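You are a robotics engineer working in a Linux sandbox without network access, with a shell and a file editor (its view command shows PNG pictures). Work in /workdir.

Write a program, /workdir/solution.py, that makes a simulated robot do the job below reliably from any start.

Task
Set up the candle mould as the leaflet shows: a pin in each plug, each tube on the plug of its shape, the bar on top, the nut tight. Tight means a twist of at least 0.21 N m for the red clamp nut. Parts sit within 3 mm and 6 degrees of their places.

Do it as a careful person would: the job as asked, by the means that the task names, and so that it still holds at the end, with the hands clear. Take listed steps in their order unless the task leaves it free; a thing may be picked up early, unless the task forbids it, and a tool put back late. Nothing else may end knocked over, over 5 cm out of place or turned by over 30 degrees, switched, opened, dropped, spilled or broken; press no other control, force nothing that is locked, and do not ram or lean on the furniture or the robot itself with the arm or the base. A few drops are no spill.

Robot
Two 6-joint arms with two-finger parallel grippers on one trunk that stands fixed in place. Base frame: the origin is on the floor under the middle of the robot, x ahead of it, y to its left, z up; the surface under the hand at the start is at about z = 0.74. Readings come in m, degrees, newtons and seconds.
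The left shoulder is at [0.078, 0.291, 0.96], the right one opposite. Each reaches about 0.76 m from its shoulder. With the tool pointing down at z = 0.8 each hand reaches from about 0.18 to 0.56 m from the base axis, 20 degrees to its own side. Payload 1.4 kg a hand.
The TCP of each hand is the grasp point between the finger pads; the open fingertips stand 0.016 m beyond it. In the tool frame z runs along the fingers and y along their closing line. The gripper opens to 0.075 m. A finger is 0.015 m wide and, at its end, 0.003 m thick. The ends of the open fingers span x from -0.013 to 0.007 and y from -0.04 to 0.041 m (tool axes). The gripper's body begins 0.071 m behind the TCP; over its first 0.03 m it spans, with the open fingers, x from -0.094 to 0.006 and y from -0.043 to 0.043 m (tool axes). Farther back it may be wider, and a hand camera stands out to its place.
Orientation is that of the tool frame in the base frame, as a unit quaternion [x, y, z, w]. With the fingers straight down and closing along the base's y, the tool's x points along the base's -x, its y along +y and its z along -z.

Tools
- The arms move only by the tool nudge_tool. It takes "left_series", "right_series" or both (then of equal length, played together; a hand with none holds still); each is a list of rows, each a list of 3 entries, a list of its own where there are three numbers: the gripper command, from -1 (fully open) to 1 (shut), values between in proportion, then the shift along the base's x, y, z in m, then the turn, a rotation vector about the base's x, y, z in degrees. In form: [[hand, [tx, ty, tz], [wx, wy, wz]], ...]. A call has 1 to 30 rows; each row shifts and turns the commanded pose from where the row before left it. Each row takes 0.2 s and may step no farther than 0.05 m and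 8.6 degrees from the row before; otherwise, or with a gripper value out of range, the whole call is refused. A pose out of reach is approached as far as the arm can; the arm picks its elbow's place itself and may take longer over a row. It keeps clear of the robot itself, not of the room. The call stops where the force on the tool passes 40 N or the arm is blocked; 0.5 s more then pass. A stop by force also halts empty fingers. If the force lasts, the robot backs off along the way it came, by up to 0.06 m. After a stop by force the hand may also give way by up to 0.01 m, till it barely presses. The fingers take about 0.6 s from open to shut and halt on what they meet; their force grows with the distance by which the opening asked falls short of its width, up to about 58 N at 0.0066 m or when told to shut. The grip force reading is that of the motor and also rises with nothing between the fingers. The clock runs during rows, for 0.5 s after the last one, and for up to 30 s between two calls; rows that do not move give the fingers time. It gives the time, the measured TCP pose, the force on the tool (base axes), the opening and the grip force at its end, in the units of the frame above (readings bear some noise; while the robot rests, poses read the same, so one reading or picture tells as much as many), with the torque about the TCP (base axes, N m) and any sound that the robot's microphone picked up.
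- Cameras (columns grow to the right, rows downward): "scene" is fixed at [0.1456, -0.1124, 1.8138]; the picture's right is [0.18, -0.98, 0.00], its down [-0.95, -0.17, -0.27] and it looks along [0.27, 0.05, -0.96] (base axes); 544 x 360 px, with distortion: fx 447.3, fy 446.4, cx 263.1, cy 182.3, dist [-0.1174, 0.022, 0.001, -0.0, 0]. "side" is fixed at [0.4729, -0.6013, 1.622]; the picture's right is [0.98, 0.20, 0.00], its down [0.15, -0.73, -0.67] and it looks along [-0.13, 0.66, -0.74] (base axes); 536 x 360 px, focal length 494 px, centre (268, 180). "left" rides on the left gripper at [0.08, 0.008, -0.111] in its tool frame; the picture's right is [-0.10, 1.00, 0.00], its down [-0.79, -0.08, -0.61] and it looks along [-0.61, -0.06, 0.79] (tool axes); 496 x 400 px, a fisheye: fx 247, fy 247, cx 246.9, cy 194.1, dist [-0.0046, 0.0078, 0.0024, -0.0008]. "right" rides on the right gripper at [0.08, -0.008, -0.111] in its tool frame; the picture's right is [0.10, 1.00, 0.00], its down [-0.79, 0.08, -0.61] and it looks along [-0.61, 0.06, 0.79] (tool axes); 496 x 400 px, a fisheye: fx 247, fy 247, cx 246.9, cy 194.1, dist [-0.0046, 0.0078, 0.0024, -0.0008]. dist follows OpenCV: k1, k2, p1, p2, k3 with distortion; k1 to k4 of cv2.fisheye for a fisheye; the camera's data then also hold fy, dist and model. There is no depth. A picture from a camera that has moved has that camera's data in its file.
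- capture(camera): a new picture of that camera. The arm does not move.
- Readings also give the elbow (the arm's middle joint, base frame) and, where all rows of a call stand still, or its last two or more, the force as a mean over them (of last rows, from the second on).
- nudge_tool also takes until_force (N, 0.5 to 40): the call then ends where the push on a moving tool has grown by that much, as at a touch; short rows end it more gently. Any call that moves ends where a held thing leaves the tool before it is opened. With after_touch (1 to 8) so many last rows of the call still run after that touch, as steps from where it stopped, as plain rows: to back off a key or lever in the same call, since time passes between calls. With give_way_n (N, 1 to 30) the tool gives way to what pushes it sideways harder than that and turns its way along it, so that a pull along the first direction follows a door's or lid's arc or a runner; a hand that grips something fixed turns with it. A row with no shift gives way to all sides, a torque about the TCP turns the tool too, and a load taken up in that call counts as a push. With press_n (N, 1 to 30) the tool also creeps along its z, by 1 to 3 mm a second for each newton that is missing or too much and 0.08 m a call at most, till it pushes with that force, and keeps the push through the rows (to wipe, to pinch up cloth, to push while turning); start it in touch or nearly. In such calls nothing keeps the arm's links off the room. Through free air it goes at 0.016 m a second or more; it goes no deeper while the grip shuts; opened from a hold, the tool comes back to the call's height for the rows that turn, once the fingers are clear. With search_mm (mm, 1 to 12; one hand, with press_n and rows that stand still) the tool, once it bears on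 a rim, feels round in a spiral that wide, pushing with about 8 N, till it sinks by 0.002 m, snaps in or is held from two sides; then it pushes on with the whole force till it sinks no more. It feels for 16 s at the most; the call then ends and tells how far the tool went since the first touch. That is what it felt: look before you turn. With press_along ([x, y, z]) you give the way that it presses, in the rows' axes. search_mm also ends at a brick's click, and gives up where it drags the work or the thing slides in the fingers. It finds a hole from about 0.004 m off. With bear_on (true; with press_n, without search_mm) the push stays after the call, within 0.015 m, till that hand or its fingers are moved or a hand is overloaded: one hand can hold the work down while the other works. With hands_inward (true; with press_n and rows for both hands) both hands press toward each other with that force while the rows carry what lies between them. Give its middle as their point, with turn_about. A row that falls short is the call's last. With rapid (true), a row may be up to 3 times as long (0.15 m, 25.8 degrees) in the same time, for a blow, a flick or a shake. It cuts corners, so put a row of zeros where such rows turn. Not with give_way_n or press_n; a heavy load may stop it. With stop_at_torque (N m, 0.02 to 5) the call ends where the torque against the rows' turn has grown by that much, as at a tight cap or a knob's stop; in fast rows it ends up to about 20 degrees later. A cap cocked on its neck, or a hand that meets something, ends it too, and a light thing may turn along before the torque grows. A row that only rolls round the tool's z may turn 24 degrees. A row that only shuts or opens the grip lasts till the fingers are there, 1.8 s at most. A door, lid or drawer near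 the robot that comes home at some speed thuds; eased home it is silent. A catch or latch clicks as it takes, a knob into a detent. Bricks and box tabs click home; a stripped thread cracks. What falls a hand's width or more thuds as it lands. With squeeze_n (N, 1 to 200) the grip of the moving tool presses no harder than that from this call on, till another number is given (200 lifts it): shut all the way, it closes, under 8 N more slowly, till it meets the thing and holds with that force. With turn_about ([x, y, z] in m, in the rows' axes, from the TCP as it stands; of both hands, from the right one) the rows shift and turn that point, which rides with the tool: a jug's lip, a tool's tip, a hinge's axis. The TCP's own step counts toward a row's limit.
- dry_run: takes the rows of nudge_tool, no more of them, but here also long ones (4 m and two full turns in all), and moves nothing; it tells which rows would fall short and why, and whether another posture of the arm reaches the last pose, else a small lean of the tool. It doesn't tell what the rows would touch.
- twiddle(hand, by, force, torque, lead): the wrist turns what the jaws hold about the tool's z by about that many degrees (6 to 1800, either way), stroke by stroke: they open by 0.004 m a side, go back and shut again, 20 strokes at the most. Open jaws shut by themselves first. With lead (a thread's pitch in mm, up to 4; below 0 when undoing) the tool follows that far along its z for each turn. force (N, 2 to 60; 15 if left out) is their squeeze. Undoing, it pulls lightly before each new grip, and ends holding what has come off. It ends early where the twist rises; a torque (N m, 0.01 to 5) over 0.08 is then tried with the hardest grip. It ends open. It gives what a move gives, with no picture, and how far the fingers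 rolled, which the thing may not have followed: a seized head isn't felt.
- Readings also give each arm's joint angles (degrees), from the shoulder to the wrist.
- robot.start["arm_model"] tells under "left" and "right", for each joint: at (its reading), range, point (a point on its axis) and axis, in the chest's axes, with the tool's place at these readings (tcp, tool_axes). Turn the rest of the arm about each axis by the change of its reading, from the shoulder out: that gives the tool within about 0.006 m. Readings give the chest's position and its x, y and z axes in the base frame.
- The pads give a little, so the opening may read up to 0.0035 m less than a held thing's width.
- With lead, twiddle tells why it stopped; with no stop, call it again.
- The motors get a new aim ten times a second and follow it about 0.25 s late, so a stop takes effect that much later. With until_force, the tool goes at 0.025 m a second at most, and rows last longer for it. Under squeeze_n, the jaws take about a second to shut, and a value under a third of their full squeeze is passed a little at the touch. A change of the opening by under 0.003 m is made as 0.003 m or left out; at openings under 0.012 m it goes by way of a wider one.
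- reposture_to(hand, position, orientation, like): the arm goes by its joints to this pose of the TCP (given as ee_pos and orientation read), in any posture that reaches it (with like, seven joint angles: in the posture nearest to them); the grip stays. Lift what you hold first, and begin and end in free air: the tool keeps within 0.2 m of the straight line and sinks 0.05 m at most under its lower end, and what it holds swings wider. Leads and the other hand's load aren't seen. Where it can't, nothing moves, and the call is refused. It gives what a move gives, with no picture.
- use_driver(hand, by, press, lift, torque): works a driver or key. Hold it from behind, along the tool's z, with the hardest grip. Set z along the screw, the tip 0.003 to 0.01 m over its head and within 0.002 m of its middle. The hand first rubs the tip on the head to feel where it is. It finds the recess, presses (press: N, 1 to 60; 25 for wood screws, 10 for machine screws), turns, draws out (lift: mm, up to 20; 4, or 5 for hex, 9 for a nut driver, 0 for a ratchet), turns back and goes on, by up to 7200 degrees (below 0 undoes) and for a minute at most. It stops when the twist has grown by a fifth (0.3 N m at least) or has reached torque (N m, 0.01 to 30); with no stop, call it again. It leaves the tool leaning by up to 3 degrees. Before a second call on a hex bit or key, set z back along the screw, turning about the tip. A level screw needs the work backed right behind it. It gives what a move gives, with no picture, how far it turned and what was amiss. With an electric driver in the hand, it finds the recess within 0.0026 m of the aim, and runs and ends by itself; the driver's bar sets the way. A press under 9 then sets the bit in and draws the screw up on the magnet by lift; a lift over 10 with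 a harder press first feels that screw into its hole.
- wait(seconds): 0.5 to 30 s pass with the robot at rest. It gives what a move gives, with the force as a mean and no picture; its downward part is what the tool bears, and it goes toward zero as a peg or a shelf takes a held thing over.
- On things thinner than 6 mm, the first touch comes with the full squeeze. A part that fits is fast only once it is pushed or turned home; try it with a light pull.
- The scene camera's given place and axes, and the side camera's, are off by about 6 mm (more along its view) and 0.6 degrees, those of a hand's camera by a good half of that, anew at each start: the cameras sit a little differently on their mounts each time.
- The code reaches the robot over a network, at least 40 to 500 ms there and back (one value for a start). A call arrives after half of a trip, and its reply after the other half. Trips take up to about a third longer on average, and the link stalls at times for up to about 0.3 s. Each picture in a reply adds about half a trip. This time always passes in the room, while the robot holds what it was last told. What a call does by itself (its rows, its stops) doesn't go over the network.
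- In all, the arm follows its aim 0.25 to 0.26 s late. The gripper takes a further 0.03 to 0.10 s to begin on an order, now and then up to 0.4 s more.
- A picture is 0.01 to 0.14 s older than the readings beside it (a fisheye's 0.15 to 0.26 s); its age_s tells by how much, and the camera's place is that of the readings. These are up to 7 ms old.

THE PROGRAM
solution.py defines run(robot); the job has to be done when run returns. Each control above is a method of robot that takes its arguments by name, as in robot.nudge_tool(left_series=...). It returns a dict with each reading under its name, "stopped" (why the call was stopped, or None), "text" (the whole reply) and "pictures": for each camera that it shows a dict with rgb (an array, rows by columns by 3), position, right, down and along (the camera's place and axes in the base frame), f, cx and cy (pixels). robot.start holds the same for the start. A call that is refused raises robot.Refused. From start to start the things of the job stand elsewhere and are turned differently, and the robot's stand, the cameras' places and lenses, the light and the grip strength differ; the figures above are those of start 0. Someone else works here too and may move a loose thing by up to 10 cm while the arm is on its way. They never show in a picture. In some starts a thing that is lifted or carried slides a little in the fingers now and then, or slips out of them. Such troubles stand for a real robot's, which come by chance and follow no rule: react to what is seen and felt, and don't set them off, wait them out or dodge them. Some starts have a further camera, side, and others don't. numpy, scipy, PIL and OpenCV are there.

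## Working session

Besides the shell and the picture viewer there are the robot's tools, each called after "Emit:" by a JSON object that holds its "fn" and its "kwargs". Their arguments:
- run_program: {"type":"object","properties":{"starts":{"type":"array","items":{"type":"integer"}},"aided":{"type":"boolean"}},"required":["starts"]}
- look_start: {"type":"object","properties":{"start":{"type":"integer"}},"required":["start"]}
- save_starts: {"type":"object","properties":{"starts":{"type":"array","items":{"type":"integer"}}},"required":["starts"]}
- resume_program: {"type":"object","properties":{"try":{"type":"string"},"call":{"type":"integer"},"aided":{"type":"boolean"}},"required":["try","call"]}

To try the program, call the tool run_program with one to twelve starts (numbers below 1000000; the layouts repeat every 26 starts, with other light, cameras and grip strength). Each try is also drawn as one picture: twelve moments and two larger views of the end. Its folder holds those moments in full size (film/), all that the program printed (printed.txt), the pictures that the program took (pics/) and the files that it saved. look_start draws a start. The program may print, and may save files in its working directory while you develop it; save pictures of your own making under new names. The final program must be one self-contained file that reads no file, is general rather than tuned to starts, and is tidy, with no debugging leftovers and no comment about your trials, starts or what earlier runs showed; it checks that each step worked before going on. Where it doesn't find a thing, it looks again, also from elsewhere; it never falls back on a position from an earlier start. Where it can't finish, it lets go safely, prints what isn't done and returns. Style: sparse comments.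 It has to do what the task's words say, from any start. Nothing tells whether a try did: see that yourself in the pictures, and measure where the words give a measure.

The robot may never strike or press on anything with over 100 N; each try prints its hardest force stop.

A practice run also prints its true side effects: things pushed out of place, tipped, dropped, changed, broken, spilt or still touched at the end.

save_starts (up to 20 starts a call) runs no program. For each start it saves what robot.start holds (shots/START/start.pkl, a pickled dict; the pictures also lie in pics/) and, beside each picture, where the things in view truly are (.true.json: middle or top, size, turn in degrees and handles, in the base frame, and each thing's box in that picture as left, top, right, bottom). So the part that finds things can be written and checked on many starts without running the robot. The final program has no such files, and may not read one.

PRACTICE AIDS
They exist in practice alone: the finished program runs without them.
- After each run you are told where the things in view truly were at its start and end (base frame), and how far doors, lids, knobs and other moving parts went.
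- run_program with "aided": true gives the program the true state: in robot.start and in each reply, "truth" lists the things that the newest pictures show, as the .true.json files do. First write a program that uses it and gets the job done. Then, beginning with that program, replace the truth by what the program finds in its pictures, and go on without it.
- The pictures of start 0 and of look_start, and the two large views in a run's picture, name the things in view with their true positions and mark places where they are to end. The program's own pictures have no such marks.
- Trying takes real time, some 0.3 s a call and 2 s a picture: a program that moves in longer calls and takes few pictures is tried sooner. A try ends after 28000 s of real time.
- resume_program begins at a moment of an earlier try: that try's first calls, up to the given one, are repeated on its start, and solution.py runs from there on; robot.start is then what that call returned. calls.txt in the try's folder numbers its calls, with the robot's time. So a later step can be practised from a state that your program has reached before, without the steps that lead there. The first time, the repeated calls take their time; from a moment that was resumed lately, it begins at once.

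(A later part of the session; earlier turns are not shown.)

```bash
cd /workdir; awk '/==== step 9/,/==== step 10/' runs/039_start134/trace.txt | cut -c1-200 | head -150; grep -n "left\b" runs/039_start13[45]/trace.txt | grep "\] left" | cut -c1-220
```

```text
[329 685s] ==== step 9 set_bar ['bar']
[330 685s]     fit bar q 0.86 sup 100 [-0.2 -0.2 -0.2 -0.1  0.   0. ]
[330 685s]     fit nut q 0.78 sup 39 [ 0.2 -0.2 -0.   0.  -0.   0. ]
[332 695s]   travel left [ 0.4 -0.8 -0.2  0.4 -0.1 -0.3]
[333 696s]   gap 34.0 -> 33.6 force 0.0
[335 706s]   travel right [-0.4  0.8 -0.  -0.1  0.2  0. ]
[336 706s]     fit bar q 0.64 sup 62 [ 3.9  2.8  2.3  0.5 -0.3 -0.3]
[337 709s]    line True [-1.  -0.3 -1.6 -0.1  0.3  0. ]
[338 709s]     fit bar q 0.51 sup 58 [ 0.8 -1.5  2.3  0.4 -0.3 -0.1]
[339 712s]    line True [-0.   0.6 -1.6 -0.  -0.1 -0. ]
[339 712s] grasp bar cost 6.5 right tilt 45 pinch [ 0.  0. 10.] 
[340 714s]    line True [-0.1  0.3 -1.2  0.2 -0.2  0.2]
[341 714s]     fit bar q 0.47 sup 33 [-51.8 -85.9   1.4   0.7  -0.4  -0.1]
[341 714s]     fit bar q 0.08 sup 7 [-2.3 -4.7 -0.7 -0.1 -0.2 -6.3]
[341 714s]     fit bar q 0.06 sup 6 [ 1.2 -0.3  0.7  0.1  0.2 -0.8]
[341 714s]     fit bar q 0.13 sup 14 [-0.7  1.   0.3  0.1 -0.   2.4]
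[341 714s] ! trouble the bar is not between the fingers
[342 719s]    line True [ -3.   -3.4 -87.9  -1.1   1.3   0.2]
[343 719s]     fit nut q 0.16 sup 5 [-5.6  4.  -0.3 -0.  -0.   0. ]
[343 719s]     fit nut q 0.40 sup 20 [-0.2 -5.8  0.2  0.   0.   0.3]
[345 729s]   travel right [ 0.   0.1 -0.1 -0.  -0.3 -0. ]
[347 731s]   gap 34.0 -> 34.3 force 0.1
[349 739s]   travel left [-0.9 -0.  -0.9 -0.   0.3 -0.1]
[350 739s]     fit bar q 0.84 sup 63 [47.8 84.9 -0.7  0.  -0.   0.3]
[351 741s]   gap 34.0 -> 34.3 force 0.0
[353 752s]   travel left [-1.1  0.3 -1.   0.1  0.4 -0.2]
[354 752s]     fit bar q 0.89 sup 102 [ 0.5  0.6 -1.  -0.2  0.1 -0. ]
[355 755s]    line True [-0.6 -0.   0.6  0.2  0.4 -0. ]
[356 755s]     fit bar q 0.87 sup 81 [ 0.3  1.2 -0.7 -0.2  0.1  0.2]
[356 755s] grasp bar cost 2.8 left tilt 10 pinch [0.  0.  8.5] rough
[357 758s]    line True [-1.4  0.5  0.6  0.2  0.4 -0.3]
[358 760s]    line True [-0.8 -0.3 -0.8  0.   0.3 -0.1]
[359 760s]     fit bar q 0.87 sup 74 [-0.8 -1.6 -0.9 -0.3  0.2 -0.2]
[360 762s]   gap 0.0 -> 17.3 force 54.1
[361 765s]    line True [ 0.5 -0.2 -1.3  0.   0.2  0. ]
[362 767s]    line True [ 0.5  0.1 -1.8  0.   0.1  0.1]
[363 767s]     fit bar q 0.76 sup 52 [ 0.  -0.  -0.2 -0.5  0.3 -0.1]
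[363 767s]  check [ 139.9  -38.9   46.2   -0.7    1.  -165.1] gap 17.3 hold [-1.   0.  -0.6 -0.  -0.6  0.1] err [ 0.5  1.1 -0.5] (15.0, 0)
[364 769s] ! slip [('wick bar', [0.529, 0.157, 0.745], 0)] hand [537.4 140.9 803.6]
[364 769s] STOP stopped in row 7 (left hand): the held thing left the tool; the commanded pose is now the measured one
[364 769s] ! trouble the left arm was stopped on its way
[365 770s]   gap 0.0 -> 0.0 force 39.0
[366 773s]    line True [ -0.5   0.2 -34.1  -0.2   0.1   0. ]
[367 773s]     fit pin block q 0.76 sup 67 [-0.1 -0.  -0.3 -0.   0.1 -0.1]
[367 773s]     fit nut q 0.80 sup 40 [-0.1  0.  -0.   0.   0.   0. ]
[369 782s]   travel left [-0.3  0.6 -1.  -0.2  0.2 -0.3]
[370 782s]     fit bar q 0.87 sup 106 [-0.5 -0.7 -0.1 -1.3  0.2  0.4]
[370 782s]     fit bar q 0.62 sup 76 [ -0.4  -1.9  -0.1 -18.3   7.2  -4.9]
[370 782s]     fit bar q 0.61 sup 74 [  0.5   0.2  -0.  -14.9   8.7  -4.7]
[370 782s]     fit bar q 0.87 sup 106 [-0.5 -0.7 -0.1 -1.3  0.2  0.4]
[370 782s]     fit bar q 0.87 sup 106 [-7.6 -1.6 -1.4 -9.9  6.7 -0.5]
[370 782s]     fit bar q 0.87 sup 106 [-7.1 -0.5 -1.1  3.4 -1.7 -0.6]
[370 782s]     fit bar q 0.62 sup 76 [ -0.4  -1.9  -0.1 -18.3   7.2  -4.9]
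[370 782s]     fit bar q 0.52 sup 63 [-7.4 -2.  -1.1 -2.9  0.3  2.3]
[370 782s]     fit bar q 0.63 sup 76 [ -6.5  -1.   -0.7 -12.7   3.8  -5.2]
[370 782s]     fit bar q 0.61 sup 74 [  0.5   0.2  -0.  -14.9   8.7  -4.7]
[370 782s]     fit bar q 0.52 sup 63 [-5.   2.2 -0.7 -2.7  1.4  2.5]
[370 782s]     fit bar q 0.60 sup 73 [-6.3  0.1 -0.9 -8.8  5.8 -5.3]
[370 782s]     fit bar q 0.88 sup 106 [-1.4 -0.  -0.2 -0.9 -0.3 -1.6]
[370 782s]     fit bar q 0.87 sup 106 [-9.8 -0.5 -1.5 -3.4  2.5 -2.7]
[370 782s]     fit bar q 0.87 sup 106 [-3.8 -0.  -0.6 -1.2 -2.9 -1.9]
[370 782s]     fit bar q 0.87 sup 106 [-5.6  0.1 -0.8  1.7 -1.2 -2.2]
[370 782s]     fit bar q 0.87 sup 106 [-3.9  0.1 -0.6  1.5  1.5 -2. ]
[370 782s]     fit bar q 0.87 sup 106 [-3.5 -0.3 -0.6 -2.3  3.7 -1.9]
[370 782s]     fit bar q 0.87 sup 106 [-5.3 -0.6 -0.9 -6.1  3.5 -2.1]
[370 782s]     fit bar q 0.87 sup 106 [-3.4 -0.3 -0.6 -5.  -0.7 -1.8]
[370 782s]     fit bar q 0.14 sup 17 [ -4.    4.4  -0.4   3.8  -4.8 -23.5]
[370 782s]     fit bar q 0.16 sup 20 [ -4.7   3.5  -0.4   4.4  -5.6 -26.8]
[370 782s]     fit bar q 0.15 sup 19 [-4.2  2.4 -0.4 -5.3  4.5 19.2]
[370 782s]     fit bar q 0.15 sup 19 [-4.5  2.5 -0.4 -4.6  4.4 19.1]
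[370 782s]     fit bar q 0.16 sup 19 [  0.4   3.    0.6   7.8  -8.7 -26.3]
[370 782s]     fit bar q 0.17 sup 20 [ -1.2   2.9   0.1   7.2  -6.8 -25.9]
[370 782s]     fit bar q 0.17 sup 20 [ -2.    3.4   0.1   6.7  -4.6 -25.7]
[370 782s]     fit bar q 0.14 sup 17 [ -5.1   5.1  -0.6   3.6  -3.7 -23.3]
[370 782s] ! found bar [534.8 140.3 744.9] lean 1
[371 785s]   gap 34.0 -> 33.6 force 0.1
[373 795s]   travel right [ 1.2 -0.4 -1.7 -0.  -0.3  0.5]
[374 795s]     fit bar q 0.64 sup 63 [4.1 2.9 2.1 2.3 0.2 0. ]
[375 798s]    line True [ 1.1 -2.1 -4.  -0.1 -0.1  0.5]
[376 798s]     fit bar q 0.52 sup 60 [-1.8  0.2  0.2 -0.7 -0.9  0.2]
[376 798s]     fit bar q 0.39 sup 37 [-0.8 -3.6  1.4  1.8  0.7 -1.8]
[376 798s]     fit bar q 0.52 sup 60 [ 0.3 -4.2  2.2  0.4 -0.3 -1.6]
[376 798s]     fit bar q 0.09 sup 7 [-2.  -2.8  2.2  2.8 -1.3 -1.5]
[376 798s]     fit bar q 0.39 sup 37 [-0.8 -3.6  1.4  1.8  0.7 -1.8]
[376 798s]     fit bar q 0.28 sup 25 [ 0.6  1.5  7.5 -7.1 10.5 -5.2]
[376 798s]     fit bar q 0.32 sup 28 [-1.6  6.4  6.   4.3 -2.7 -7.1]
[376 798s]     fit bar q 0.52 sup 60 [ 0.3 -4.2  2.2  0.4 -0.3 -1.6]
[376 798s]     fit bar q 0.27 sup 30 [-3.8  0.3  2.7 -9.6  4.  -9.1]
[376 798s]     fit bar q 0.32 sup 37 [ 4.7  1.3  5.1  2.1 -4.2 -4.3]
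[376 798s]     fit bar q 0.09 sup 7 [-2.  -2.8  2.2  2.8 -1.3 -1.5]
[376 798s]     fit bar q 0.11 sup 7 [-4.3  1.9  0.5 10.4  3.6  3.9]
[376 798s]     fit bar q 0.05 sup 4 [ 2.8  1.   3.2  6.  -2.4 -0.7]
[376 798s]     fit bar q 0.52 sup 60 [ 0.5  3.   3.1  0.6 -0.6 -1.4]
[376 798s]     fit bar q 0.34 sup 38 [ 1.4  2.8  2.6 -5.4 -1.7 -4.2]
[376 798s]     fit bar q 0.53 sup 61 [ 0.9  3.  -3.6  0.5 -5.4 -1.4]
[376 798s]     fit bar q 0.26 sup 31 [ 4.1  1.7 -1.2  7.1 -7.  -3.4]
[376 798s]     fit bar q 0.53 sup 61 [ 0.3  3.3 -3.6  4.6  1.4 -1.4]
[376 798s]     fit bar q 0.53 sup 61 [ 0.1  2.9 -2.   0.5  4.  -1.4]
[376 798s]     fit bar q 0.21 sup 23 [ 2.3  2.6 -2.2 -1.3 -5.  -2.7]
[376 798s]     fit bar q 0.52 sup 60 [ 0.7  2.7 -2.1 -3.5 -2.9 -1.4]
[377 802s]    line True [ 2.5 -1.7 -5.2  0.2  0.3 -0. ]
[378 804s]    line True [ 0.6 -3.1 -6.5 -0.3  0.5  0. ]
[379 806s]    line True [ 1.3 -2.5 -5.6 -0.2  0.4  0. ]
[380 807s]    line True [ 1.6 -2.2 -5.1 -0.1  0.3  0. ]
[380 807s] grasp bar cost 6.1 right tilt 45 pinch [ 0.  0. 10.] 
[381 809s]    line True [ 0.1 -2.3 -1.2 -0.2  0.3  0.1]
[382 811s]    line True [ 2.4 -0.3 -1.1  0.1 -0.3 -0. ]
[383 813s]    line True [ 3.2 -0.  -0.2  0.2 -0.5  0. ]
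[384 815s]    line True [ 2.2 -1.  -1.4 -0.  -0.3  0. ]
[385 815s]     fit bar q 0.72 sup 85 [58.9 87.4  6.9 -4.6  1.8  3.5]
[385 815s] ! trouble the bar is not between the fingers
[386 820s]    line True [ -1.3  -2.9 -79.6  -1.2   0.6   0.4]
[387 820s]     fit bar q 0.57 sup 27 [-60.3 -91.1   6.5   6.2  -5.8  -5.3]
[387 820s]     fit bar q 0.30 sup 19 [ 8.4 -1.7  1.   1.3  1.6 -4.7]
[387 820s]     fit bar q 0.30 sup 19 [ 8.4 -1.7  1.   1.3  1.6 -4.7]
[387 820s]     fit bar q 0.51 sup 27 [ 9.2 -2.9  1.   3.6  0.6 -5. ]
[387 820s]     fit bar q 0.91 sup 36 [ 12.5  -8.    1.5   3.6  -0.3 -14.1]
[387 820s]     fit bar q 0.92 sup 36 [-1.5 -0.2 -0.2 -1.4 -1.  -1.5]
[387 820s]     fit bar q 0.91 sup 36 [-9.7 -0.5 -1.4 -4.4  1.  -2.6]
[387 820s]     fit bar q 0.92 sup 36 [-4.  -0.  -0.6 -1.2 -2.9 -1.9]
[387 820s]     fit bar q 0.92 sup 36 [-5.6  0.  -0.8  0.9 -2.3 -2.1]
[387 820s]     fit bar q 0.92 sup 36 [-3.9 -0.2 -0.5  0.3 -0.4 -1.8]
[387 820s]     fit bar q 0.92 sup 36 [-3.4 -0.5 -0.6 -3.5  1.8 -1.9]
[387 820s]     fit bar q 0.92 sup 36 [-5.4 -0.6 -0.9 -6.7  2.4 -2. ]
[387 820s]     fit bar q 0.92 sup 36 [-3.6 -0.3 -0.6 -4.9 -0.7 -1.7]
[387 820s]     fit nut q 0.24 sup 10 [ 0.3 -0.3  0.   0.   0.  -0. ]
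[387 820s]     fit nut q 0.40 sup 20 [-0.3 -7.2  0.3  0.   0.   0.4]
[388 823s]   gap 34.0 -> 33.6 force 0.0
[389 825s]   travel right [ -2.9  -5.2 -10.7  -0.6   0.9   0.1]
[390 825s]     fit bar q 0.57 sup 58 [ 3.2  4.   2.1  3.   1.8 -0. ]
[390 825s]     fit bar q 0.57 sup 58 [-2.7 -1.9  0.9  1.4  1.2 -1.7]
[390 825s]     fit bar q 0.42 sup 38 [-1.1  0.1  0.8  1.8 -0.4 -1.8]
[390 825s]     fit bar q 0.12 sup 12 [-5.6  3.9  0.4  1.7 -2.6  7.5]
[390 825s]     fit bar q 0.57 sup 58 [-2.7 -1.9  0.9  1.4  1.2 -1.7]
[390 825s]     fit bar q 0.25 sup 25 [-2.4 -7.3 -5.7 -0.1 -3.8 -4.2]
[390 825s]     fit bar q 0.16 sup 20 [-1.5  0.2 -1.4 -0.7  0.6 -2.1]
[390 825s]     fit bar q 0.42 sup 38 [-1.1  0.1  0.8  1.8 -0.4 -1.8]
[390 825s]     fit bar q 0.17 sup 16 [ 4.6  1.4  2.1  1.3 -0.3 -3.4]
[390 825s]     fit bar q 0.31 sup 31 [ 1.3 -2.2 -0.9 -6.5  7.2  1.7]
[390 825s]     fit bar q 0.12 sup 12 [-5.6  3.9  0.4  1.7 -2.6  7.5]
[390 825s]     fit bar q 0.10 sup 8 [  2.2   2.5   1.    1.5   4.6 -14. ]
[390 825s]     fit bar q 0.15 sup 14 [-5.9  4.3  0.2  7.2  4.   7.8]
[390 825s]     fit bar q 0.56 sup 58 [ 1.5  3.6  2.   1.6  0.8 -1.5]
[390 825s]     fit bar q 0.17 sup 19 [ 3.7 -2.2 -0.6  1.6 -6.4 -2.2]
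[390 825s]     fit bar q 0.57 sup 58 [ 1.9  3.6 -4.7  1.6 -3.6 -1.6]
[390 825s]     fit bar q 0.55 sup 56 [ 1.6  3.3 -9.1  5.1 -2.4 -1.6]
[390 825s]     fit bar q 0.56 sup 57 [ 1.4  3.7 -4.7  5.2  2.4 -1.5]
[390 825s]     fit bar q 0.57 sup 58 [ 1.2  3.5 -3.2  1.2  5.  -1.5]
[390 825s]     fit bar q 0.56 sup 57 [ 1.3  2.9 -7.7 -3.   2.7 -1.5]
[390 825s]     fit bar q 0.57 sup 58 [ 1.8  3.3 -3.2 -2.4 -1.2 -1.5]
runs/039_start134/trace.txt:221:[141 313s] left [ 0.  -0.  -0.  -0.5  0.2  0. ] (array([ 1.1, -0.7,  0.2]), 15.0, 1)
runs/039_start134/trace.txt:260:[163 354s] left [ 0.5 -0.2 -0.1 -1.9 -1.9  0. ] (array([-1.6,  1.4,  0.2]), 15.0, 3)
runs/039_start134/trace.txt:310:[192 406s] left [ 0.4 -0.3 -0.1 -2.4 -2.  -0. ] (array([-1.3,  1.4,  0.2]), 15.0, 3)
runs/039_start134/trace.txt:356:[217 451s] left [-0.1  0.1  0.   1.  -0.3  0. ] (array([-0.4, -0. ,  0.2]), 0.0, 0)
runs/039_start134/trace.txt:399:[241 500s] left [-0.  -0.7  0.  -0.4  0.  -0.2] (array([ 0.5, -0.7,  0.2]), 180.0, 0)
runs/039_start134/trace.txt:445:[270 560s] left [-1.6  0.4  1.   0.2  0.   0.3] (array([0.9, 0.7, 0.2]), 180.0, 0)
runs/039_start134/trace.txt:491:[299 626s] left [ 0.1  0.4  0.4 -0.4  0.2  0.7] (array([0.4, 0. , 0.2]), 228.0, 0)
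runs/039_start134/trace.txt:536:[329 685s] left [-0.1  0.3  0.8 -0.4 -0.1  0.2] (array([0.3, 0.7, 0.2]), 180.0, 0)
runs/039_start134/trace.txt:804:[469 1004s] left [ 1.5 -1.3  1.   0.  -0.1  0.2] (array([ 0.7, -0.7,  0.2]), 0.0, 0)
runs/039_start134/trace.txt:897:[529 1124s] left [ 0.3  0.7  7.3 -0.2  0.  -0.1] (array([-0. , -0. ,  7.7]), -21.0, 0)
runs/039_start134/trace.txt:1042:[666 1473s] left [-0.4  0.5  0.6 -0.3 -0.   0.1] (array([-0. ,  0. , -0.3]), 35.0, 0)
runs/039_start135/trace.txt:117:[53 122s] left [ 0.2 -0.2 -0.  -1.2 -1.6  0. ] (array([-1. ,  1. ,  0.2]), 31.0, 3)
runs/039_start135/trace.txt:159:[76 162s] left [-0.2 -0.3 -0.  -1.1  0.2 -0. ] (array([0. , 1. , 0.2]), 30.0, 2)
runs/039_start135/trace.txt:201:[99 203s] left [ 0.1 -0.  -0.  -0.4  0.4 -0. ] (array([-0. ,  1. ,  0.2]), 0.0, 2)
runs/039_start135/trace.txt:244:[122 246s] left [ 0.   0.1  0.   1.  -0.1 -0. ] (array([-1. , -0. ,  0.2]), 15.0, 1)
runs/039_start135/trace.txt:288:[148 300s] left [-0.  -0.5  0.6  0.3  0.7  0.2] (array([-0. ,  0. ,  0.2]), 90.0, 0)
runs/039_start135/trace.txt:334:[172 346s] left [ 0.7 -0.2  2.2  0.   0.8 -0.5] (array([0. , 0. , 0.2]), 0.0, 0)
runs/039_start135/trace.txt:377:[198 396s] left [ 0.3  0.1  1.2  0.   0.5 -0.2] (array([0. , 0. , 0.2]), 167.0, 0)
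runs/039_start135/trace.txt:422:[223 443s] left [ 0.1 -0.5  0.6 -0.4  0.1  0.3] (array([-0. ,  0. ,  0.2]), 60.0, 0)
runs/039_start135/trace.txt:468:[254 512s] left [1.  0.2 0.6 0.  0.2 0.2] (array([1. , 1. , 0.2]), 180.0, 0)
runs/039_start135/trace.txt:518:[286 576s] left [-0.4 -0.   7.8 -0.2  0.1 -0.1] (array([ 0. , -0. ,  7.7]), 123.0, 0)
runs/039_start135/trace.txt:653:[415 901s] left [ 0.2  0.1  0.5 -0.   0.1 -0.2] (array([ 0. ,  0. , -0.3]), 176.0, 0)
```

```bash
cd /workdir; sed -n 120,329p dev/p3.py
```

```text
        wide = max(0.028, self.gap / 2 + 0.004)
        rows += [(x, y, -0.085, 0.02) for x in (-0.01, -0.044, -0.078) for y in np.linspace(-wide, wide, 4)]
        rows += [(-0.044, 0, -0.12, 0.042), (0.015, 0, -0.115, 0.015), (0.045, 0, -0.12, 0.015)]
        return np.array(rows + [(0.085, 0, -0.118, 0.027)])


class Lead:
    """How far a command has to lead the joints, for their friction and for the weight in the hand.

    A Kalman filter learns a scale for each joint's friction, that weight, and where a stop has left the command.
    """
    STIFFNESS = np.array([80, 80, 80, 10, 10, 10])
    IDLE, PER_TORQUE = rad([0.25, 0.34, 0.05, 0.18, 0.36, 0.34]), rad([0, 0.042, 0.08, 0.46, 0.45, 0])

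    def __init__(self, chain):
        self.chain, self.state, self.cov = chain, np.r_[np.ones(6), 0.0], np.diag([0.12 ** 2] * 6 + [0] * 7)

    def carry(self, weight):
        self.cov[6], self.cov[:, 6] = 0, 0
        self.state[6], self.cov[6, 6] = weight, 0.25 ** 2 * (weight > 0)

    def interrupt(self):
        self.cov[7:, 7:] += spread(10, 2)

    def terms(self, q, heading):
        band = self.IDLE + self.PER_TORQUE * np.abs(self.chain.weight(q))
        return np.c_[np.diag(heading * band), self.chain.jacobian(q)[2] / self.STIFFNESS]

    def at(self, q, heading):
        return self.terms(q, heading) @ self.state

    def learn(self, q, heading, seen):
        """Takes in the lead seen after a move, and returns by how much the commanded pose was mistaken."""
        back = np.linalg.inv(self.chain.jacobian(q))
        H, miss = np.c_[self.terms(q, heading), back], seen - self.at(q, heading)
        self.cov[:6, :6] += 0.015 ** 2 * np.eye(6)
        S = H @ self.cov @ H.T + back @ spread(0.7, 0.13) @ back.T + rad(0.06) ** 2 * np.eye(6)
        gain = self.cov @ H.T @ np.linalg.inv(S) / max(1, miss @ np.linalg.solve(S, miss) / 10)
        self.state, self.cov = self.state + gain[:7] @ miss, self.cov - gain @ H @ self.cov
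        return gain[7:] @ miss


class Hand:
    """One arm with its camera. It corrects for joint friction and for errors in the joint readings."""
    PLAY = rad([0.17, 0.05, 0.04, 0.03, 0.05, 0.04])
    # Error terms: joint offsets, sag under load, the tool's seat and the shoulder's seat.
    USUAL = np.r_[np.zeros(6), rad([0, 0.02, 0.05, 0.25, 0.8, 0]), 0.0015, 0, 0.0015, np.zeros(9)]
    DOUBT = np.r_[rad([0.5, 1.2, 1.8, 2, 1.5, 2.8, 0, 0.05, 0.1, 0.25, 0.3, 0]), [0.0015] * 3, rad([0.3] * 3),
                  0.007, 0.007, 0.001, rad([0, 0, 0.6])]

    def __init__(self, robot, side):
        self.robot, self.side, self.chain = robot, side, Chain(robot.start, side)
        self.reply, self.q = robot.start, self.chain.read(robot.start)
        self.aim, self.grip = self.chain.fk(self.q), -1.0
        self.lead, self.slack = Lead(self.chain), np.zeros(6)
        self.mount = inv(self.aim) @ View(robot.start['pictures'][side]).T
        self.errors, self.gains = self.USUAL, 1.0
        self.calibrated, self.load, self.hold = False, None, None

    @property
    def gap(self):
        return self.reply[self.side + '_finger_gap']

    @property
    def twist(self):
        return self.reply[self.side + '_wrist_torque'][2]

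    @property
    def links(self):
        return self.q - self.PLAY * self.slack

    @property
    def T(self):
        return self.tool(self.links)

    def tool(self, q, errors=None):
        e = self.errors if errors is None else errors
        T = self.chain.fk(q + e[:6] + e[6:12] * self.chain.weight(q))
        return nudged(np.eye(4), e[18:]) @ T @ nudged(np.eye(4), e[12:18])

    def joints(self, T):
        e = self.errors
        q = self.chain.ik(inv(nudged(np.eye(4), e[18:])) @ T @ inv(nudged(np.eye(4), e[12:18]))) - e[:6]
        return q - e[6:12] * self.chain.weight(q - e[6:12] * self.chain.weight(q))

    def balls(self, q, gap):
        """The middles and radii of spheres round gripper, forearm and load, at joint positions q."""
        rows, P = Fingers(gap).balls(), self.chain.frames(q)[0]
        if self.load is not None:
            cover = self.load.balls()
            rows = np.vstack([rows, np.c_[apply(self.hold, cover[:, :3]), cover[:, 3]]])
        arm = np.stack([P[1] + t * (P[2] - P[1]) for t in (0, 0.25, 0.5, 0.75, 1)] + [P[3]], -2)
        return np.concatenate([arm, apply(self.tool(q), rows[:, :3])], -2), np.r_[[0.045] * 6, rows[:, 3]]

    def shell(self):
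        P, T = self.chain.frames(self.q)
        star = 0.06 * np.vstack([np.eye(3), -np.eye(3)])
        return ([np.vstack([a + star, b + star]) for a, b in zip(P, P[1:])]
                + [apply(T, points) for points in Fingers(self.gap).shell()]
                + [np.vstack([P[3], apply(T, self.mount[:3, 3]) + star / 2])])

    def row_to(self, aim):
        step = offset(aim, self.aim)
        shift, turn = step[:3].round(4), np.degrees(step[3:]).round(2)
        self.aim = nudged(self.aim, np.r_[shift, rad(turn)])
        return [self.grip, shift.tolist(), turn.tolist()]

    def send(self, aims, **options):
        """Plays commanded poses, split into rows that the robot accepts."""
        poses, last = [], self.aim
        for aim in aims:
            step = offset(aim, last)
            n = int(max(norm(step[:3]) / 0.045, norm(step[3:]) / rad(8))) + 1
            poses += [nudged(last, step * (k + 1) / n) for k in range(n)]
            last = aim
        for k in range(0, len(poses), 30):
            before, rows = self.aim, [self.row_to(T) for T in poses[k:k + 30]]
            try:
                self.take(self.robot.nudge_tool(**{self.side + '_series': rows}, **options))
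            except self.robot.Refused as reason:
                self.aim = before
                raise Trouble('a move was refused: %s' % reason)
            if self.reply['stopped'] or 'out of reach' in self.reply['text']:
                self.aim = self.chain.fk(self.q)
                self.lead.interrupt()
                return False
        return True

    def take(self, reply):
        q = self.chain.read(reply)
        self.slack = np.clip(self.slack + (q - self.q) / (2 * self.PLAY), -1, 1)
        self.reply, self.q = reply, q

    def follow(self, path, free=True, **options):
        """Runs through joint positions, each led by as much as friction will hold the joints back."""
        last, slack, still = self.links, self.slack, rad(0.05)
        travel = np.array(path) - last
        first = travel[(np.abs(travel) > still).argmax(0), range(6)]
        heading = np.where(np.where(np.abs(first) > still, first, slack) < 0, -1, 1)
        aims = list(np.linspace(self.chain.ik(self.aim), self.q + self.lead.at(last, heading), 4)[1:3])
        for q in path:
            heading = np.where((last - q) * heading > still, -heading, heading)
            ahead = np.maximum((q - last) * heading, 0) * heading
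            last, slack = last + ahead, np.clip(slack + ahead / self.PLAY, -1, 1)
            aims.append(q + self.PLAY * slack + self.lead.at(q, heading))
        aims = np.clip(aims, self.chain.limits[:, 0] + rad(0.3), self.chain.limits[:, 1] - rad(0.3))
        done = self.send(self.chain.fk(np.vstack([aims, aims[-1:]])), **options)
        if done and free and np.abs(travel).max() > rad(2) and self.chain.margin(self.q) > 1:
            self.aim = nudged(self.aim, -self.lead.learn(self.q, heading, self.chain.ik(self.aim) - self.q))
        return done

    def pushing(self, T, point, force):
        """The joint aims with which a point of the tool, held at T, exerts this force."""
        q = self.joints(T)
        wrench = np.r_[force, np.cross(T[:3, :3] @ point, force)]
        return q + wrench @ self.chain.jacobian(q) / Lead.STIFFNESS

    def line(self, T, step=0.012, **options):
        """A straight move that slows down at its end, or ends where the arm's reach does."""
        d = offset(T, self.T)
        n = int(max(norm(d[:3]), 0.2 * norm(d[3:])) / step) + 1
        t = np.r_[np.arange(1, n) / n, 1 - 0.4 / n, 1 - 0.12 / n, 1][:, None]
        path = self.joints(nudged(self.T, d * t))
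        reached = np.cumprod(self.chain.margin(path) > min(0.7, self.chain.margin(self.links) - 0.2)).sum()
        return reached > 0 and self.follow(path[:reached], **options)

    def settle(self, T, tolerance, point=np.zeros(3), step=0.012):
        """Moves straight to T, and corrects till a point of the tool is within tolerance."""
        for _ in range(4):
            miss = (apply(self.T, point) - apply(T, point)) * (1, 1, 0.6)
            if norm(miss) < tolerance or not self.line(T, step):
                break

    def set_gap(self, gap, **options):
        self.grip = float(np.clip(1 - 2 * gap / Fingers.OPEN, -1, 1))
        self.send([self.aim] * 2, **options)

    def carry(self, part):
        self.load = part
        self.lead.carry(part.weight if part else 0.0)

    def look(self):
        view = View(self.robot.capture(camera=self.side)['pictures'][self.side], self.gains)
        view.T = self.T @ self.mount
        return view.without(apply(self.T, P) for P in Fingers(self.gap).shell())

    def find_fingers(self, views):
        """Corrects the camera's seat on the gripper by where it sees the open fingers."""
        view = copy.copy(views[0])
        view.T, view.blocked = self.mount, 0 * view.blocked
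        view.image = np.mean([np.sqrt(64 * v.image) for v in views], 0)
        fit = Fit(view, Fingers(Fingers.OPEN), np.eye(4), hinged(spread(2.7, 0.25), view.eye),
                  reaches=(12, 10, 8, 6, 4, 3, 2, 2))
        if fit.quality > 0.4:
            self.mount = inv(fit.T) @ self.mount

    def calibrate(self, sightings, base):
        """Fits the error terms to sightings of the base: joints, the camera pose assumed, the fit."""
        Q, cameras, fits = zip(*sightings)
        Q, cameras, seen = np.array(Q), np.array(cameras), np.array([fit.T for fit in fits])
        sharpness = np.linalg.inv(np.linalg.cholesky([2 * fit.cov + spread(0.4, 0.08) for fit in fits]))

        def residuals(x):
            expected = cameras @ inv(self.tool(Q, self.USUAL + x * self.DOUBT) @ self.mount) @ base
            r = (sharpness @ offset(expected, seen)[..., None]).ravel()
            return np.r_[r / (1 + r * r / 9) ** 0.25, x]

        result = least_squares(residuals, np.zeros(len(self.USUAL)))
        self.errors = self.USUAL + result.x * self.DOUBT
        return norm(result.fun[:6 * len(Q)].reshape(-1, 6), axis=1)
```

```bash
cd /workdir/dev; ls; cat lib.py; grep -l "fits" *.py | head
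```

```text
a1.py
arm0.py
armcal.py
armcal2.py
armcal3.py
b1.py
b2.py
b3.py
b4.py
basegeo.py
blk.py
build.sh
cam.py
d1.py
d2.py
d3.py
d4.py
d5.py
d6.py
e_cal.py
e_prime.py
e_step.py
e_step2.py
ed.py
edge.py
endp.py
endq.py
endv.py
f1.py
f2.py
final_a.py
final_b.py
fing.py
g1.py
g2.py
held.py
k1.py
k2.py
k3.py
kin.py
lf1.py
lf2.py
lib.py
mk1.py
n1.py
n2.py
ng1.py
ng2.py
old
p1.py
p2.py
p3.py
p4.py
p5.py
pecks.py
pin5.py
pin6.py
pins.py
pins2.py
pins3.py
pins4.py
plot.py
rec.py
rp.py
seq.py
show.py
slides.py
sv1.py
sv2.py
sv3.py
sv4.py
sv5.py
t1.py
t2.py
t3.py
t4.py
t5.py
t6.py
t7.py
t8.py
trace.py
v1.py
v2.py
v3.py
v4.py
v5.py
v6.py
v7.py
x_bar.py
x_bar2.py
x_bar3.py
x_blind.py
x_break.py
x_drop.py
x_drop0.py
x_nut.py
x_nut2.py
x_nut3.py
x_nut4.py
x_old.py
x_under.py
z1.py
z2.py
z3.py
z4.py
import os,glob,json,pickle,time,sys
for _f in sorted(glob.glob('/workdir/dev/p[0-9].py')): exec(compile(open(_f).read(),_f,'exec'))
np.set_printoptions(precision=3,suppress=True,linewidth=200)
def load(path):
    p=json.load(open(path+'.json')); p['rgb']=cv2.imread(path+'.png')[...,::-1].copy(); return p
def truth(s):
    th={}
    for f in glob.glob(f'/workdir/shots/{s}/pics/*.true.json'):
        for t in json.load(open(f))['things']: th[(t['name'],tuple(t['centre']))]=t
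    return list(th.values())
def draw(v,uvs,scale=2,crop=None,text='',gamma=1):
    im=np.ascontiguousarray((255*(v.image[...,::-1].clip(0,255)/255)**gamma).astype(np.uint8))
    im=cv2.resize(im,None,fx=scale,fy=scale,interpolation=cv2.INTER_CUBIC)
    for uv,c in uvs:
        for u in np.reshape(uv,(-1,2)):
            if np.all(np.abs(u)<2000): cv2.circle(im,tuple(np.round(((u+.5)*scale-.5)*16).astype(int)),14,c,-1,cv2.LINE_AA,4)
    if crop is not None:
        x,y,w,h=[int(a*scale) for a in crop]; im=cv2.copyMakeBorder(im,h,h,w,w,cv2.BORDER_CONSTANT); x=int(np.clip(x,0,im.shape[1]-2*w)); y=int(np.clip(y,0,im.shape[0]-2*h)); im=im[y+h-h//2:y+2*h-h//2,x+w-w//2:x+2*w-w//2].copy()
    for k,t in enumerate(text.split('\n')): cv2.putText(im,t,(3,14+15*k),0,.45,(0,0,0),3); cv2.putText(im,t,(3,14+15*k),0,.45,(0,255,255),1)
    return im
def overlay(v,part,T): return v.project(apply(T,visible_edges(v,part,T)[:,:3]))
def sheet(ims,n,path='/tmp/a.png'):
    ims=list(ims)
    while len(ims)%n: ims.append(ims[0]*0)
    cv2.imwrite(path,np.vstack([np.hstack(ims[i:i+n]) for i in range(0,len(ims),n)]))
def state(path):
    import io
    class Un(pickle.Unpickler):
        def persistent_load(s,n): return globals().get(n) or (None if n=="R" else type(n,(),{}))
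    job=Job.__new__(Job); job.__dict__=Un(io.BytesIO(pickle.load(open(path,'rb'))['job'])).load(); return job
blk.py
f1.py
final_a.py
final_b.py
k1.py
k2.py
k3.py
n1.py
n2.py
p1.py
```

```bash
cd /workdir/dev; cat show.py; cat rp.py; awk '/==== step 9/,/==== step 10/' ../runs/039_start134/trace.txt | grep -v " fit bar" | sed -n 50,130p | cut -c1-200; grep " cal " ../runs/039_start134/trace.txt | tail -12
```

```text
"""show.py RUN calls... [-z zoom] [-p part to centre on] [-n cols] [-w window px] [-r raw]"""
from lib import *
import argparse
def loadlog(run):
    d=sorted(glob.glob(f'/workdir/runs/{run}*'),key=len)[0]; log,fits=pickle.load(open(d+'/log.pkl','rb'))
    for n,k,r in log:
        for p in r.get('pictures',{}).values():
            if p['rgb'].ndim<3: p['rgb']=cv2.imdecode(p['rgb'],1)
    return log,fits
if __name__=='__main__':
    ap=argparse.ArgumentParser(); ap.add_argument('run'); ap.add_argument('calls',type=int,nargs='*'); ap.add_argument('-z',type=float,default=1.3); ap.add_argument('-p'); ap.add_argument('-n',type=int,default=3); ap.add_argument('-w',type=int,default=110); ap.add_argument('-r',action='store_true'); ap.add_argument('-o',type=int,default=0); ap.add_argument('-g',type=float,default=.75)
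    a=ap.parse_args(); log,fits=loadlog(a.run); ims=[]
    for c in a.calls:
        i=c-a.o
        while log[i][0]!='capture': i-=1
        v=View(list(log[i][2]['pictures'].values())[0]); F={}
        for n,name,uv,txt in fits:
            if n==i+a.o and (name not in F or float(txt[-4:])>=float(F[name][1][-4:])): F[name]=(uv,txt)
        crop=None
        if a.p:
            u=[uv for name,(uv,_) in F.items() if a.p==name or (a.p in name and a.p not in F)]; crop=(*(np.mean(u[0],0) if u and len(u[0]) else (247,170)),a.w,a.w)
        im=draw(v,[] if a.r else [(uv,col) for (uv,_),col in zip(F.values(),[(0,255,0),(0,255,255),(255,255,0),(255,0,255)]*3)],a.z,crop,f'{i+a.o} '+' '.join(t for _,t in F.values()),a.g)
        ims.append(im)
    H,W=max(i.shape[0] for i in ims),max(i.shape[1] for i in ims)
    sheet([cv2.copyMakeBorder(i,0,H-i.shape[0],0,W-i.shape[1],0) for i in ims],a.n)
"""replay: hand views with the hand's estimated pose and the truth"""
from show import *
import re
def replay(run,step,upto=None,off=0):
    d=sorted(glob.glob(f'/workdir/runs/{run}*'),key=len)[0]; log,_=pickle.load(open(d+'/log.pkl','rb'))
    job=state(f'{d}/state{step}.pkl'); n0=pickle.load(open(f'{d}/state{step}.pkl','rb'))['n']
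    n1=pickle.load(open(f'{d}/state{upto}.pkl','rb'))['n'] if upto and os.path.exists(f'{d}/state{upto}.pkl') else len(log)+off-1
    known={}
    for c in range(n0+1,n1+1):
        n,k,r=log[c-off]
        for t in r.get('truth',[]): known[t['name']]=t
        if n=='nudge_tool':
            for h in job.hands:
                if h.side+'_series' in k: h.take(r)
        if n=='capture' and k['camera']!='scene':
            h=[h for h in job.hands if h.side==k['camera']][0]; p=dict(r['pictures'][h.side]); p['rgb']=cv2.imdecode(p['rgb'],1)
            class Rb:
                def capture(s,camera): return dict(pictures={camera:p})
            h.robot=Rb(); yield c,job,h,h.look(),dict(known,all=r.get('truth',[]))
def truerel(job,known,name):
    """true pose of a thing's middle in the mould's frame"""
    b=known['candle mould base']; y=rad(b['yaw']); y+=np.pi*(np.cos(y-yaw_of(job.base.T))<0)
    t=[t for k,t in known.items() if name in k][0]
    return inv(flat(*b['centre'][:2],y))@flat(*t['centre'][:2],rad(t['yaw']),t['centre'][2]),t['tilt']
[387 820s]     fit nut q 0.24 sup 10 [ 0.3 -0.3  0.   0.   0.  -0. ]
[387 820s]     fit nut q 0.40 sup 20 [-0.3 -7.2  0.3  0.   0.   0.4]
[388 823s]   gap 34.0 -> 33.6 force 0.0
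[389 825s]   travel right [ -2.9  -5.2 -10.7  -0.6   0.9   0.1]
[391 828s]    line True [ 2.8  0.7  0.   0.1 -0.5  0.6]
[393 832s]    line True [ 1.2 -0.4 -3.7  0.2  0.1  0. ]
[394 834s]    line True [-0.6 -2.3 -5.2 -0.3  0.6 -0. ]
[395 836s]    line True [ 0.4 -1.6 -3.7 -0.1  0.4 -0. ]
[396 838s]    line True [ 0.5 -1.6 -3.6 -0.1  0.4 -0. ]
[396 838s] grasp bar cost 6.2 right tilt 45 pinch [ 0.  0. 10.] 
[397 840s]    line True [-1.4 -2.8 -1.2 -0.4  0.8 -0. ]
[398 842s]    line True [ 0.7 -1.  -1.1  0.1  0.1 -0. ]
[399 844s]    line True [ 1.1 -0.8  0.9  0.1  0.1 -0.1]
[400 845s]    line True [ 1.3 -0.9  1.   0.1  0.1 -0.1]
[401 845s] ! trouble the bar is not between the fingers
[402 850s]    line True [ -1.5  -2.2 -77.8  -0.8   0.9   0. ]
[403 850s]     fit nut q 0.23 sup 10 [ 0.4 -0.1  0.   0.   0.  -0. ]
[403 850s]     fit nut q 0.39 sup 19 [-0.5 -6.7  0.2  0.  -0.   0.5]
[405 860s]   travel right [ 2.7 -2.   1.  -0.1 -0.2  0.4]
[407 862s]   gap 34.0 -> 34.0 force 0.0
[409 872s]   travel left [-1.2 -0.2  1.5 -0.2  0.   0.3]
[411 874s]   gap 34.0 -> 34.0 force 0.1
[413 885s]   travel left [-0.4 -0.3 -1.   0.1  0.3  0.1]
[415 887s]   gap 34.0 -> 34.0 force 0.1
[416 890s]   travel left [ 1.3 -0.1 -0.7  0.2 -0.   0.1]
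[418 893s]    line True [ 1.2  0.4  0.7  0.1 -0.2  0. ]
[419 893s] grasp bar cost 2.8 left tilt 0 pinch [0.  0.  7.5] rough
[420 896s]    line True [-3.   0.3 -0.9  0.3  0.5 -0.2]
[421 898s]    line True [ 0.5  0.4 -1.1  0.2  0.2  0.1]
[423 900s]   gap 0.0 -> 17.4 force 53.8
[424 902s]    line True [ 0.6 -0.5 -0.4  0.   0.1  0. ]
[425 904s]    line True [ 2.  -1.   2.1 -0.1 -0.4 -0. ]
[426 904s]  check [140.6 -40.1  50.8   2.5  -0.5  13.4] gap 17.4 hold [-0.   0.2 -0.8 -0.  -0.2  0.2] err [0.4 1.8 0. ] (14.0, 1)
[427 910s]   travel left [-2.1 -1.   0.4  0.1  0.5 -0. ]
[428 910s]  check [-2.3  0.8 45.3  0.4  0.4 -0.1] gap 17.4 hold [-0.   0.2 -0.8  0.  -0.1  0.2] err [-0.3 -0.2 -1.4] (0.0, 2)
[429 912s]    line True [ 0.2 -0.5  2.3 -0.   0.3 -0.1]
[430 916s]    line True [-0.6 -0.4  5.1  0.   0.2 -0.1]
[430 916s]  push to -6.0 [-0.8  0.2 -0.9  0.1  0.1 -0.1] F [0.0, 0.5, 4.2] true (array([-0.6,  1. , -0.3]), 0.0, 1) [-1. -0.]/0 | [-3.  3.]/3 | [-3.  3.]/3 | [ 2. -1.]/2
[432 919s]   gap 25.0 -> 25.4 force 0.1
[433 922s]    line True [ 0.4  0.2 -2.1  0.2 -0.  -0.1]
[434 922s] ! staged 
[436 931s]   travel left [ 1.9 -2.5  0.6 -0.1 -0.3 -0. ]
[437 932s]   gap 34.0 -> 33.6 force 0.0
[439 941s]   travel right [ 2.   0.5 -0.4 -0.2 -0.5  0.7]
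[441 944s]    line True [ 0.6 -1.3 -2.  -0.3 -0.1  0.6]
[442 944s] grasp bar cost 6.4 right tilt 45 pinch [ 0.  0. 10.] 
[443 947s]    line True [ 0.6 -0.9 -0.9 -0.3 -0.3  0.5]
[444 948s]    line True [ 0.8 -0.8 -0.5 -0.2 -0.1  0.3]
[446 951s]   gap 0.0 -> 17.0 force 53.6
[447 954s]    line True [-0.1  0.5 -2.   0.   0.2  0.3]
[448 956s]    line True [-0.2  0.2 -1.7 -0.1  0.   0.6]
[449 956s]  check [-95.6 156.4 -41.5   0.2  -0.5   0.9] gap 17.0 hold [-0.1  0.1 -0.6  0.1 -0.1  0.3] err [3.4 0.8 1.3] (1.0, 0)
[450 960s]   travel right [ 2.4  0.7  4.1  0.5 -0.8  0.6]
[451 960s]     fit base q 0.00 sup 0 [0. 0. 0. 0. 0. 0.]
[451 960s]     fit crown q 0.35 sup 22 [ 0.8 -0.1 -0.1  0.1 -0.1 -0.8]
[451 960s]  check [ 2.2 22.9 50.1 -0.4 -0.3  1.5] gap 17.0 hold [ 0.1  0.  -0.9  0.   0.   0.2] err [ 1.5 -0.4  0.9] (1.0, 0)
[452 963s]    line True [ 2.3 -1.1  0.6  0.  -0.5  0.7]
[453 965s]    line True [ 3.1 -1.7 -0.7 -0.  -0.3  0.4]
[454 967s]    line True [ 1.  -3.  -3.2 -0.4  0.2  0.4]
[455 969s]    line True [ 1.9 -2.3 -2.3 -0.1 -0.   0.4]
[456 971s]    line True [-1.1 -4.  -5.3 -0.6  0.6  0.4]
[457 971s]     fit base q 0.00 sup 0 [0. 0. 0. 0. 0. 0.]
[457 971s]     fit crown q 0.27 sup 16 [-0.  -0.3  0.8  0.  -0.1 -0.4]
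[457 971s]     fit base q 0.04 sup 1 [ 0.5  0.1  0.   0.  -0.   0. ]
[457 971s]     fit base q 0.04 sup 1 [ 0.5  0.1  0.   0.  -0.   0. ]
[457 971s]  check [-4.1 20.9 25.5 -0.1  0.8  0.5] gap 17.0 hold [ 0.1  0.  -0.9  0.   0.   0.1] err [ 1.6 -0.3  1.3] (0.0, 1)
[458 974s]    line True [ 0.5 -1.4 -1.9 -0.3  0.1  0.6]
[459 976s]    line True [ 1.1  0.2 -0.1 -0.2 -0.2  0.6]
[460 978s]    line True [ 2.1 -0.8  0.2 -0.1 -0.3  0.4]
[461 980s]    line True [ 2.   0.4  0.6  0.  -0.5  0.5]
[462 982s]    line True [ 6.5  3.3 10.3  0.9 -1.9  0.5]
[462 982s]  push to 13.0 [ 7.5 -2.3 23.6 -0.7 -2.   0.5] F [2.1, 0.5, 2.6] true (array([ 5.7, -2.8, 22.2]), 0.0, 1) [ 2. -0.]/1 | [-3.  3.]/3 | [-3.  3.]/3 | [ 2. -1.]/2
[463 989s]  turn at 23.6 [ 1.5  0.5 20.9 -0.1 -0.1  0.9] F [4.3, 2.1, 1.0] Tz 0.06 true (array([ 0.7, -0.7, 20.2]), 0.0, 0) [1. 4.]/3 | [-1.  4.]/3 | [-2.  1.]/2 | [ 1. -6.]/4
[464 996s]  turn at 20.9 [ 0.1 -1.1  9.6 -0.5  0.6  0.2] F [0.4, 0.4, 0.0] Tz -0.09 true (array([-0.7,  0.7,  8.2]), 0.0, 1) [1. 4.]/2 | [0. 3.]/2 | [-2.  1.]/2 | [-1. -1.]/1
[465 998s]    line True [ 2.7  0.9  3.6  0.1 -0.3  0.6]
[465 998s]  push to -2.4 [ 2.7 -1.2  1.2 -0.2 -0.3  0.6] F [0.3, 1.1, 2.4] true (array([ 0.7, -0.7,  0.2]), 0.0, 0) [1. 1.]/1 | [0. 0.]/1 | [ 1. -1.]/1 | [ 2. -1.]/2
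[467 1002s]   gap 25.0 -> 25.0 force 0.1
[468 1004s]    line True [ 1.  -1.2 -3.3  0.2  0.3  0.1]
[469 1004s]     fit base q 0.72 sup 6 [-0.5  0.5 -0.1 -0.   0.   0.7]
[469 1004s]     fit crown q 0.35 sup 34 [1.9 1.3 0.5 0.4 0.2 0.2]
[469 1004s] left [ 1.5 -1.3  1.   0.  -0.1  0.2] (array([ 0.7, -0.7,  0.2]), 0.0, 0)
[17 44s]   cal [0.8] [-0.3  0.2 -0.6 -2.1 -1.4 -1.9]
[17 44s]   cal [0.7 0.8] [-0.3  0.1 -0.2 -2.2 -1.4 -1.8]
[17 44s]   cal [1.2 1.4 1.5] [-0.  -0.  -0.1 -1.8 -1.2 -1.4]
[17 44s]   cal [1.4 1.2 1.9 0.8] [-0.1  0.1 -0.6 -1.6 -1.1 -1.5]
[17 44s]   cal [1.4 1.  2.  0.8 0.9] [-0.1  0.2 -0.6 -1.7 -1.  -1.5]
[17 44s]   cal [1.6 1.2 1.9 1.2 1.4 1.6] [-0.1 -0.3 -0.3 -1.5 -1.1 -1.5]
[32 83s]   cal [0.6] [-0.3 -0.4 -0.2 -1.7  0.1  0.1]
[32 83s]   cal [1.  1.8] [-0.2  0.1 -0.6 -1.4 -0.3  0.2]
[32 83s]   cal [1.2 2.3 0.7] [-0.2 -0.1 -0.3 -1.4 -0.2  0.4]
[32 83s]   cal [1.6 2.3 0.7 1.8] [-0.2 -0.3 -0.2 -1.5 -0.5  0.5]
[32 83s]   cal [1.7 2.7 1.1 1.9 2. ] [-0.4 -0.2  0.1 -1.8 -0.8  0.2]
[32 83s]   cal [1.6 2.9 1.4 1.6 2.1 1.3] [-0.3 -0.2  0.1 -1.6 -0.7  0.4]
```

```bash
cd /workdir/dev; python3 show.py 039_start134 336 338 341 385 -n 2 -z 1.5
```

```text
(no output)
```

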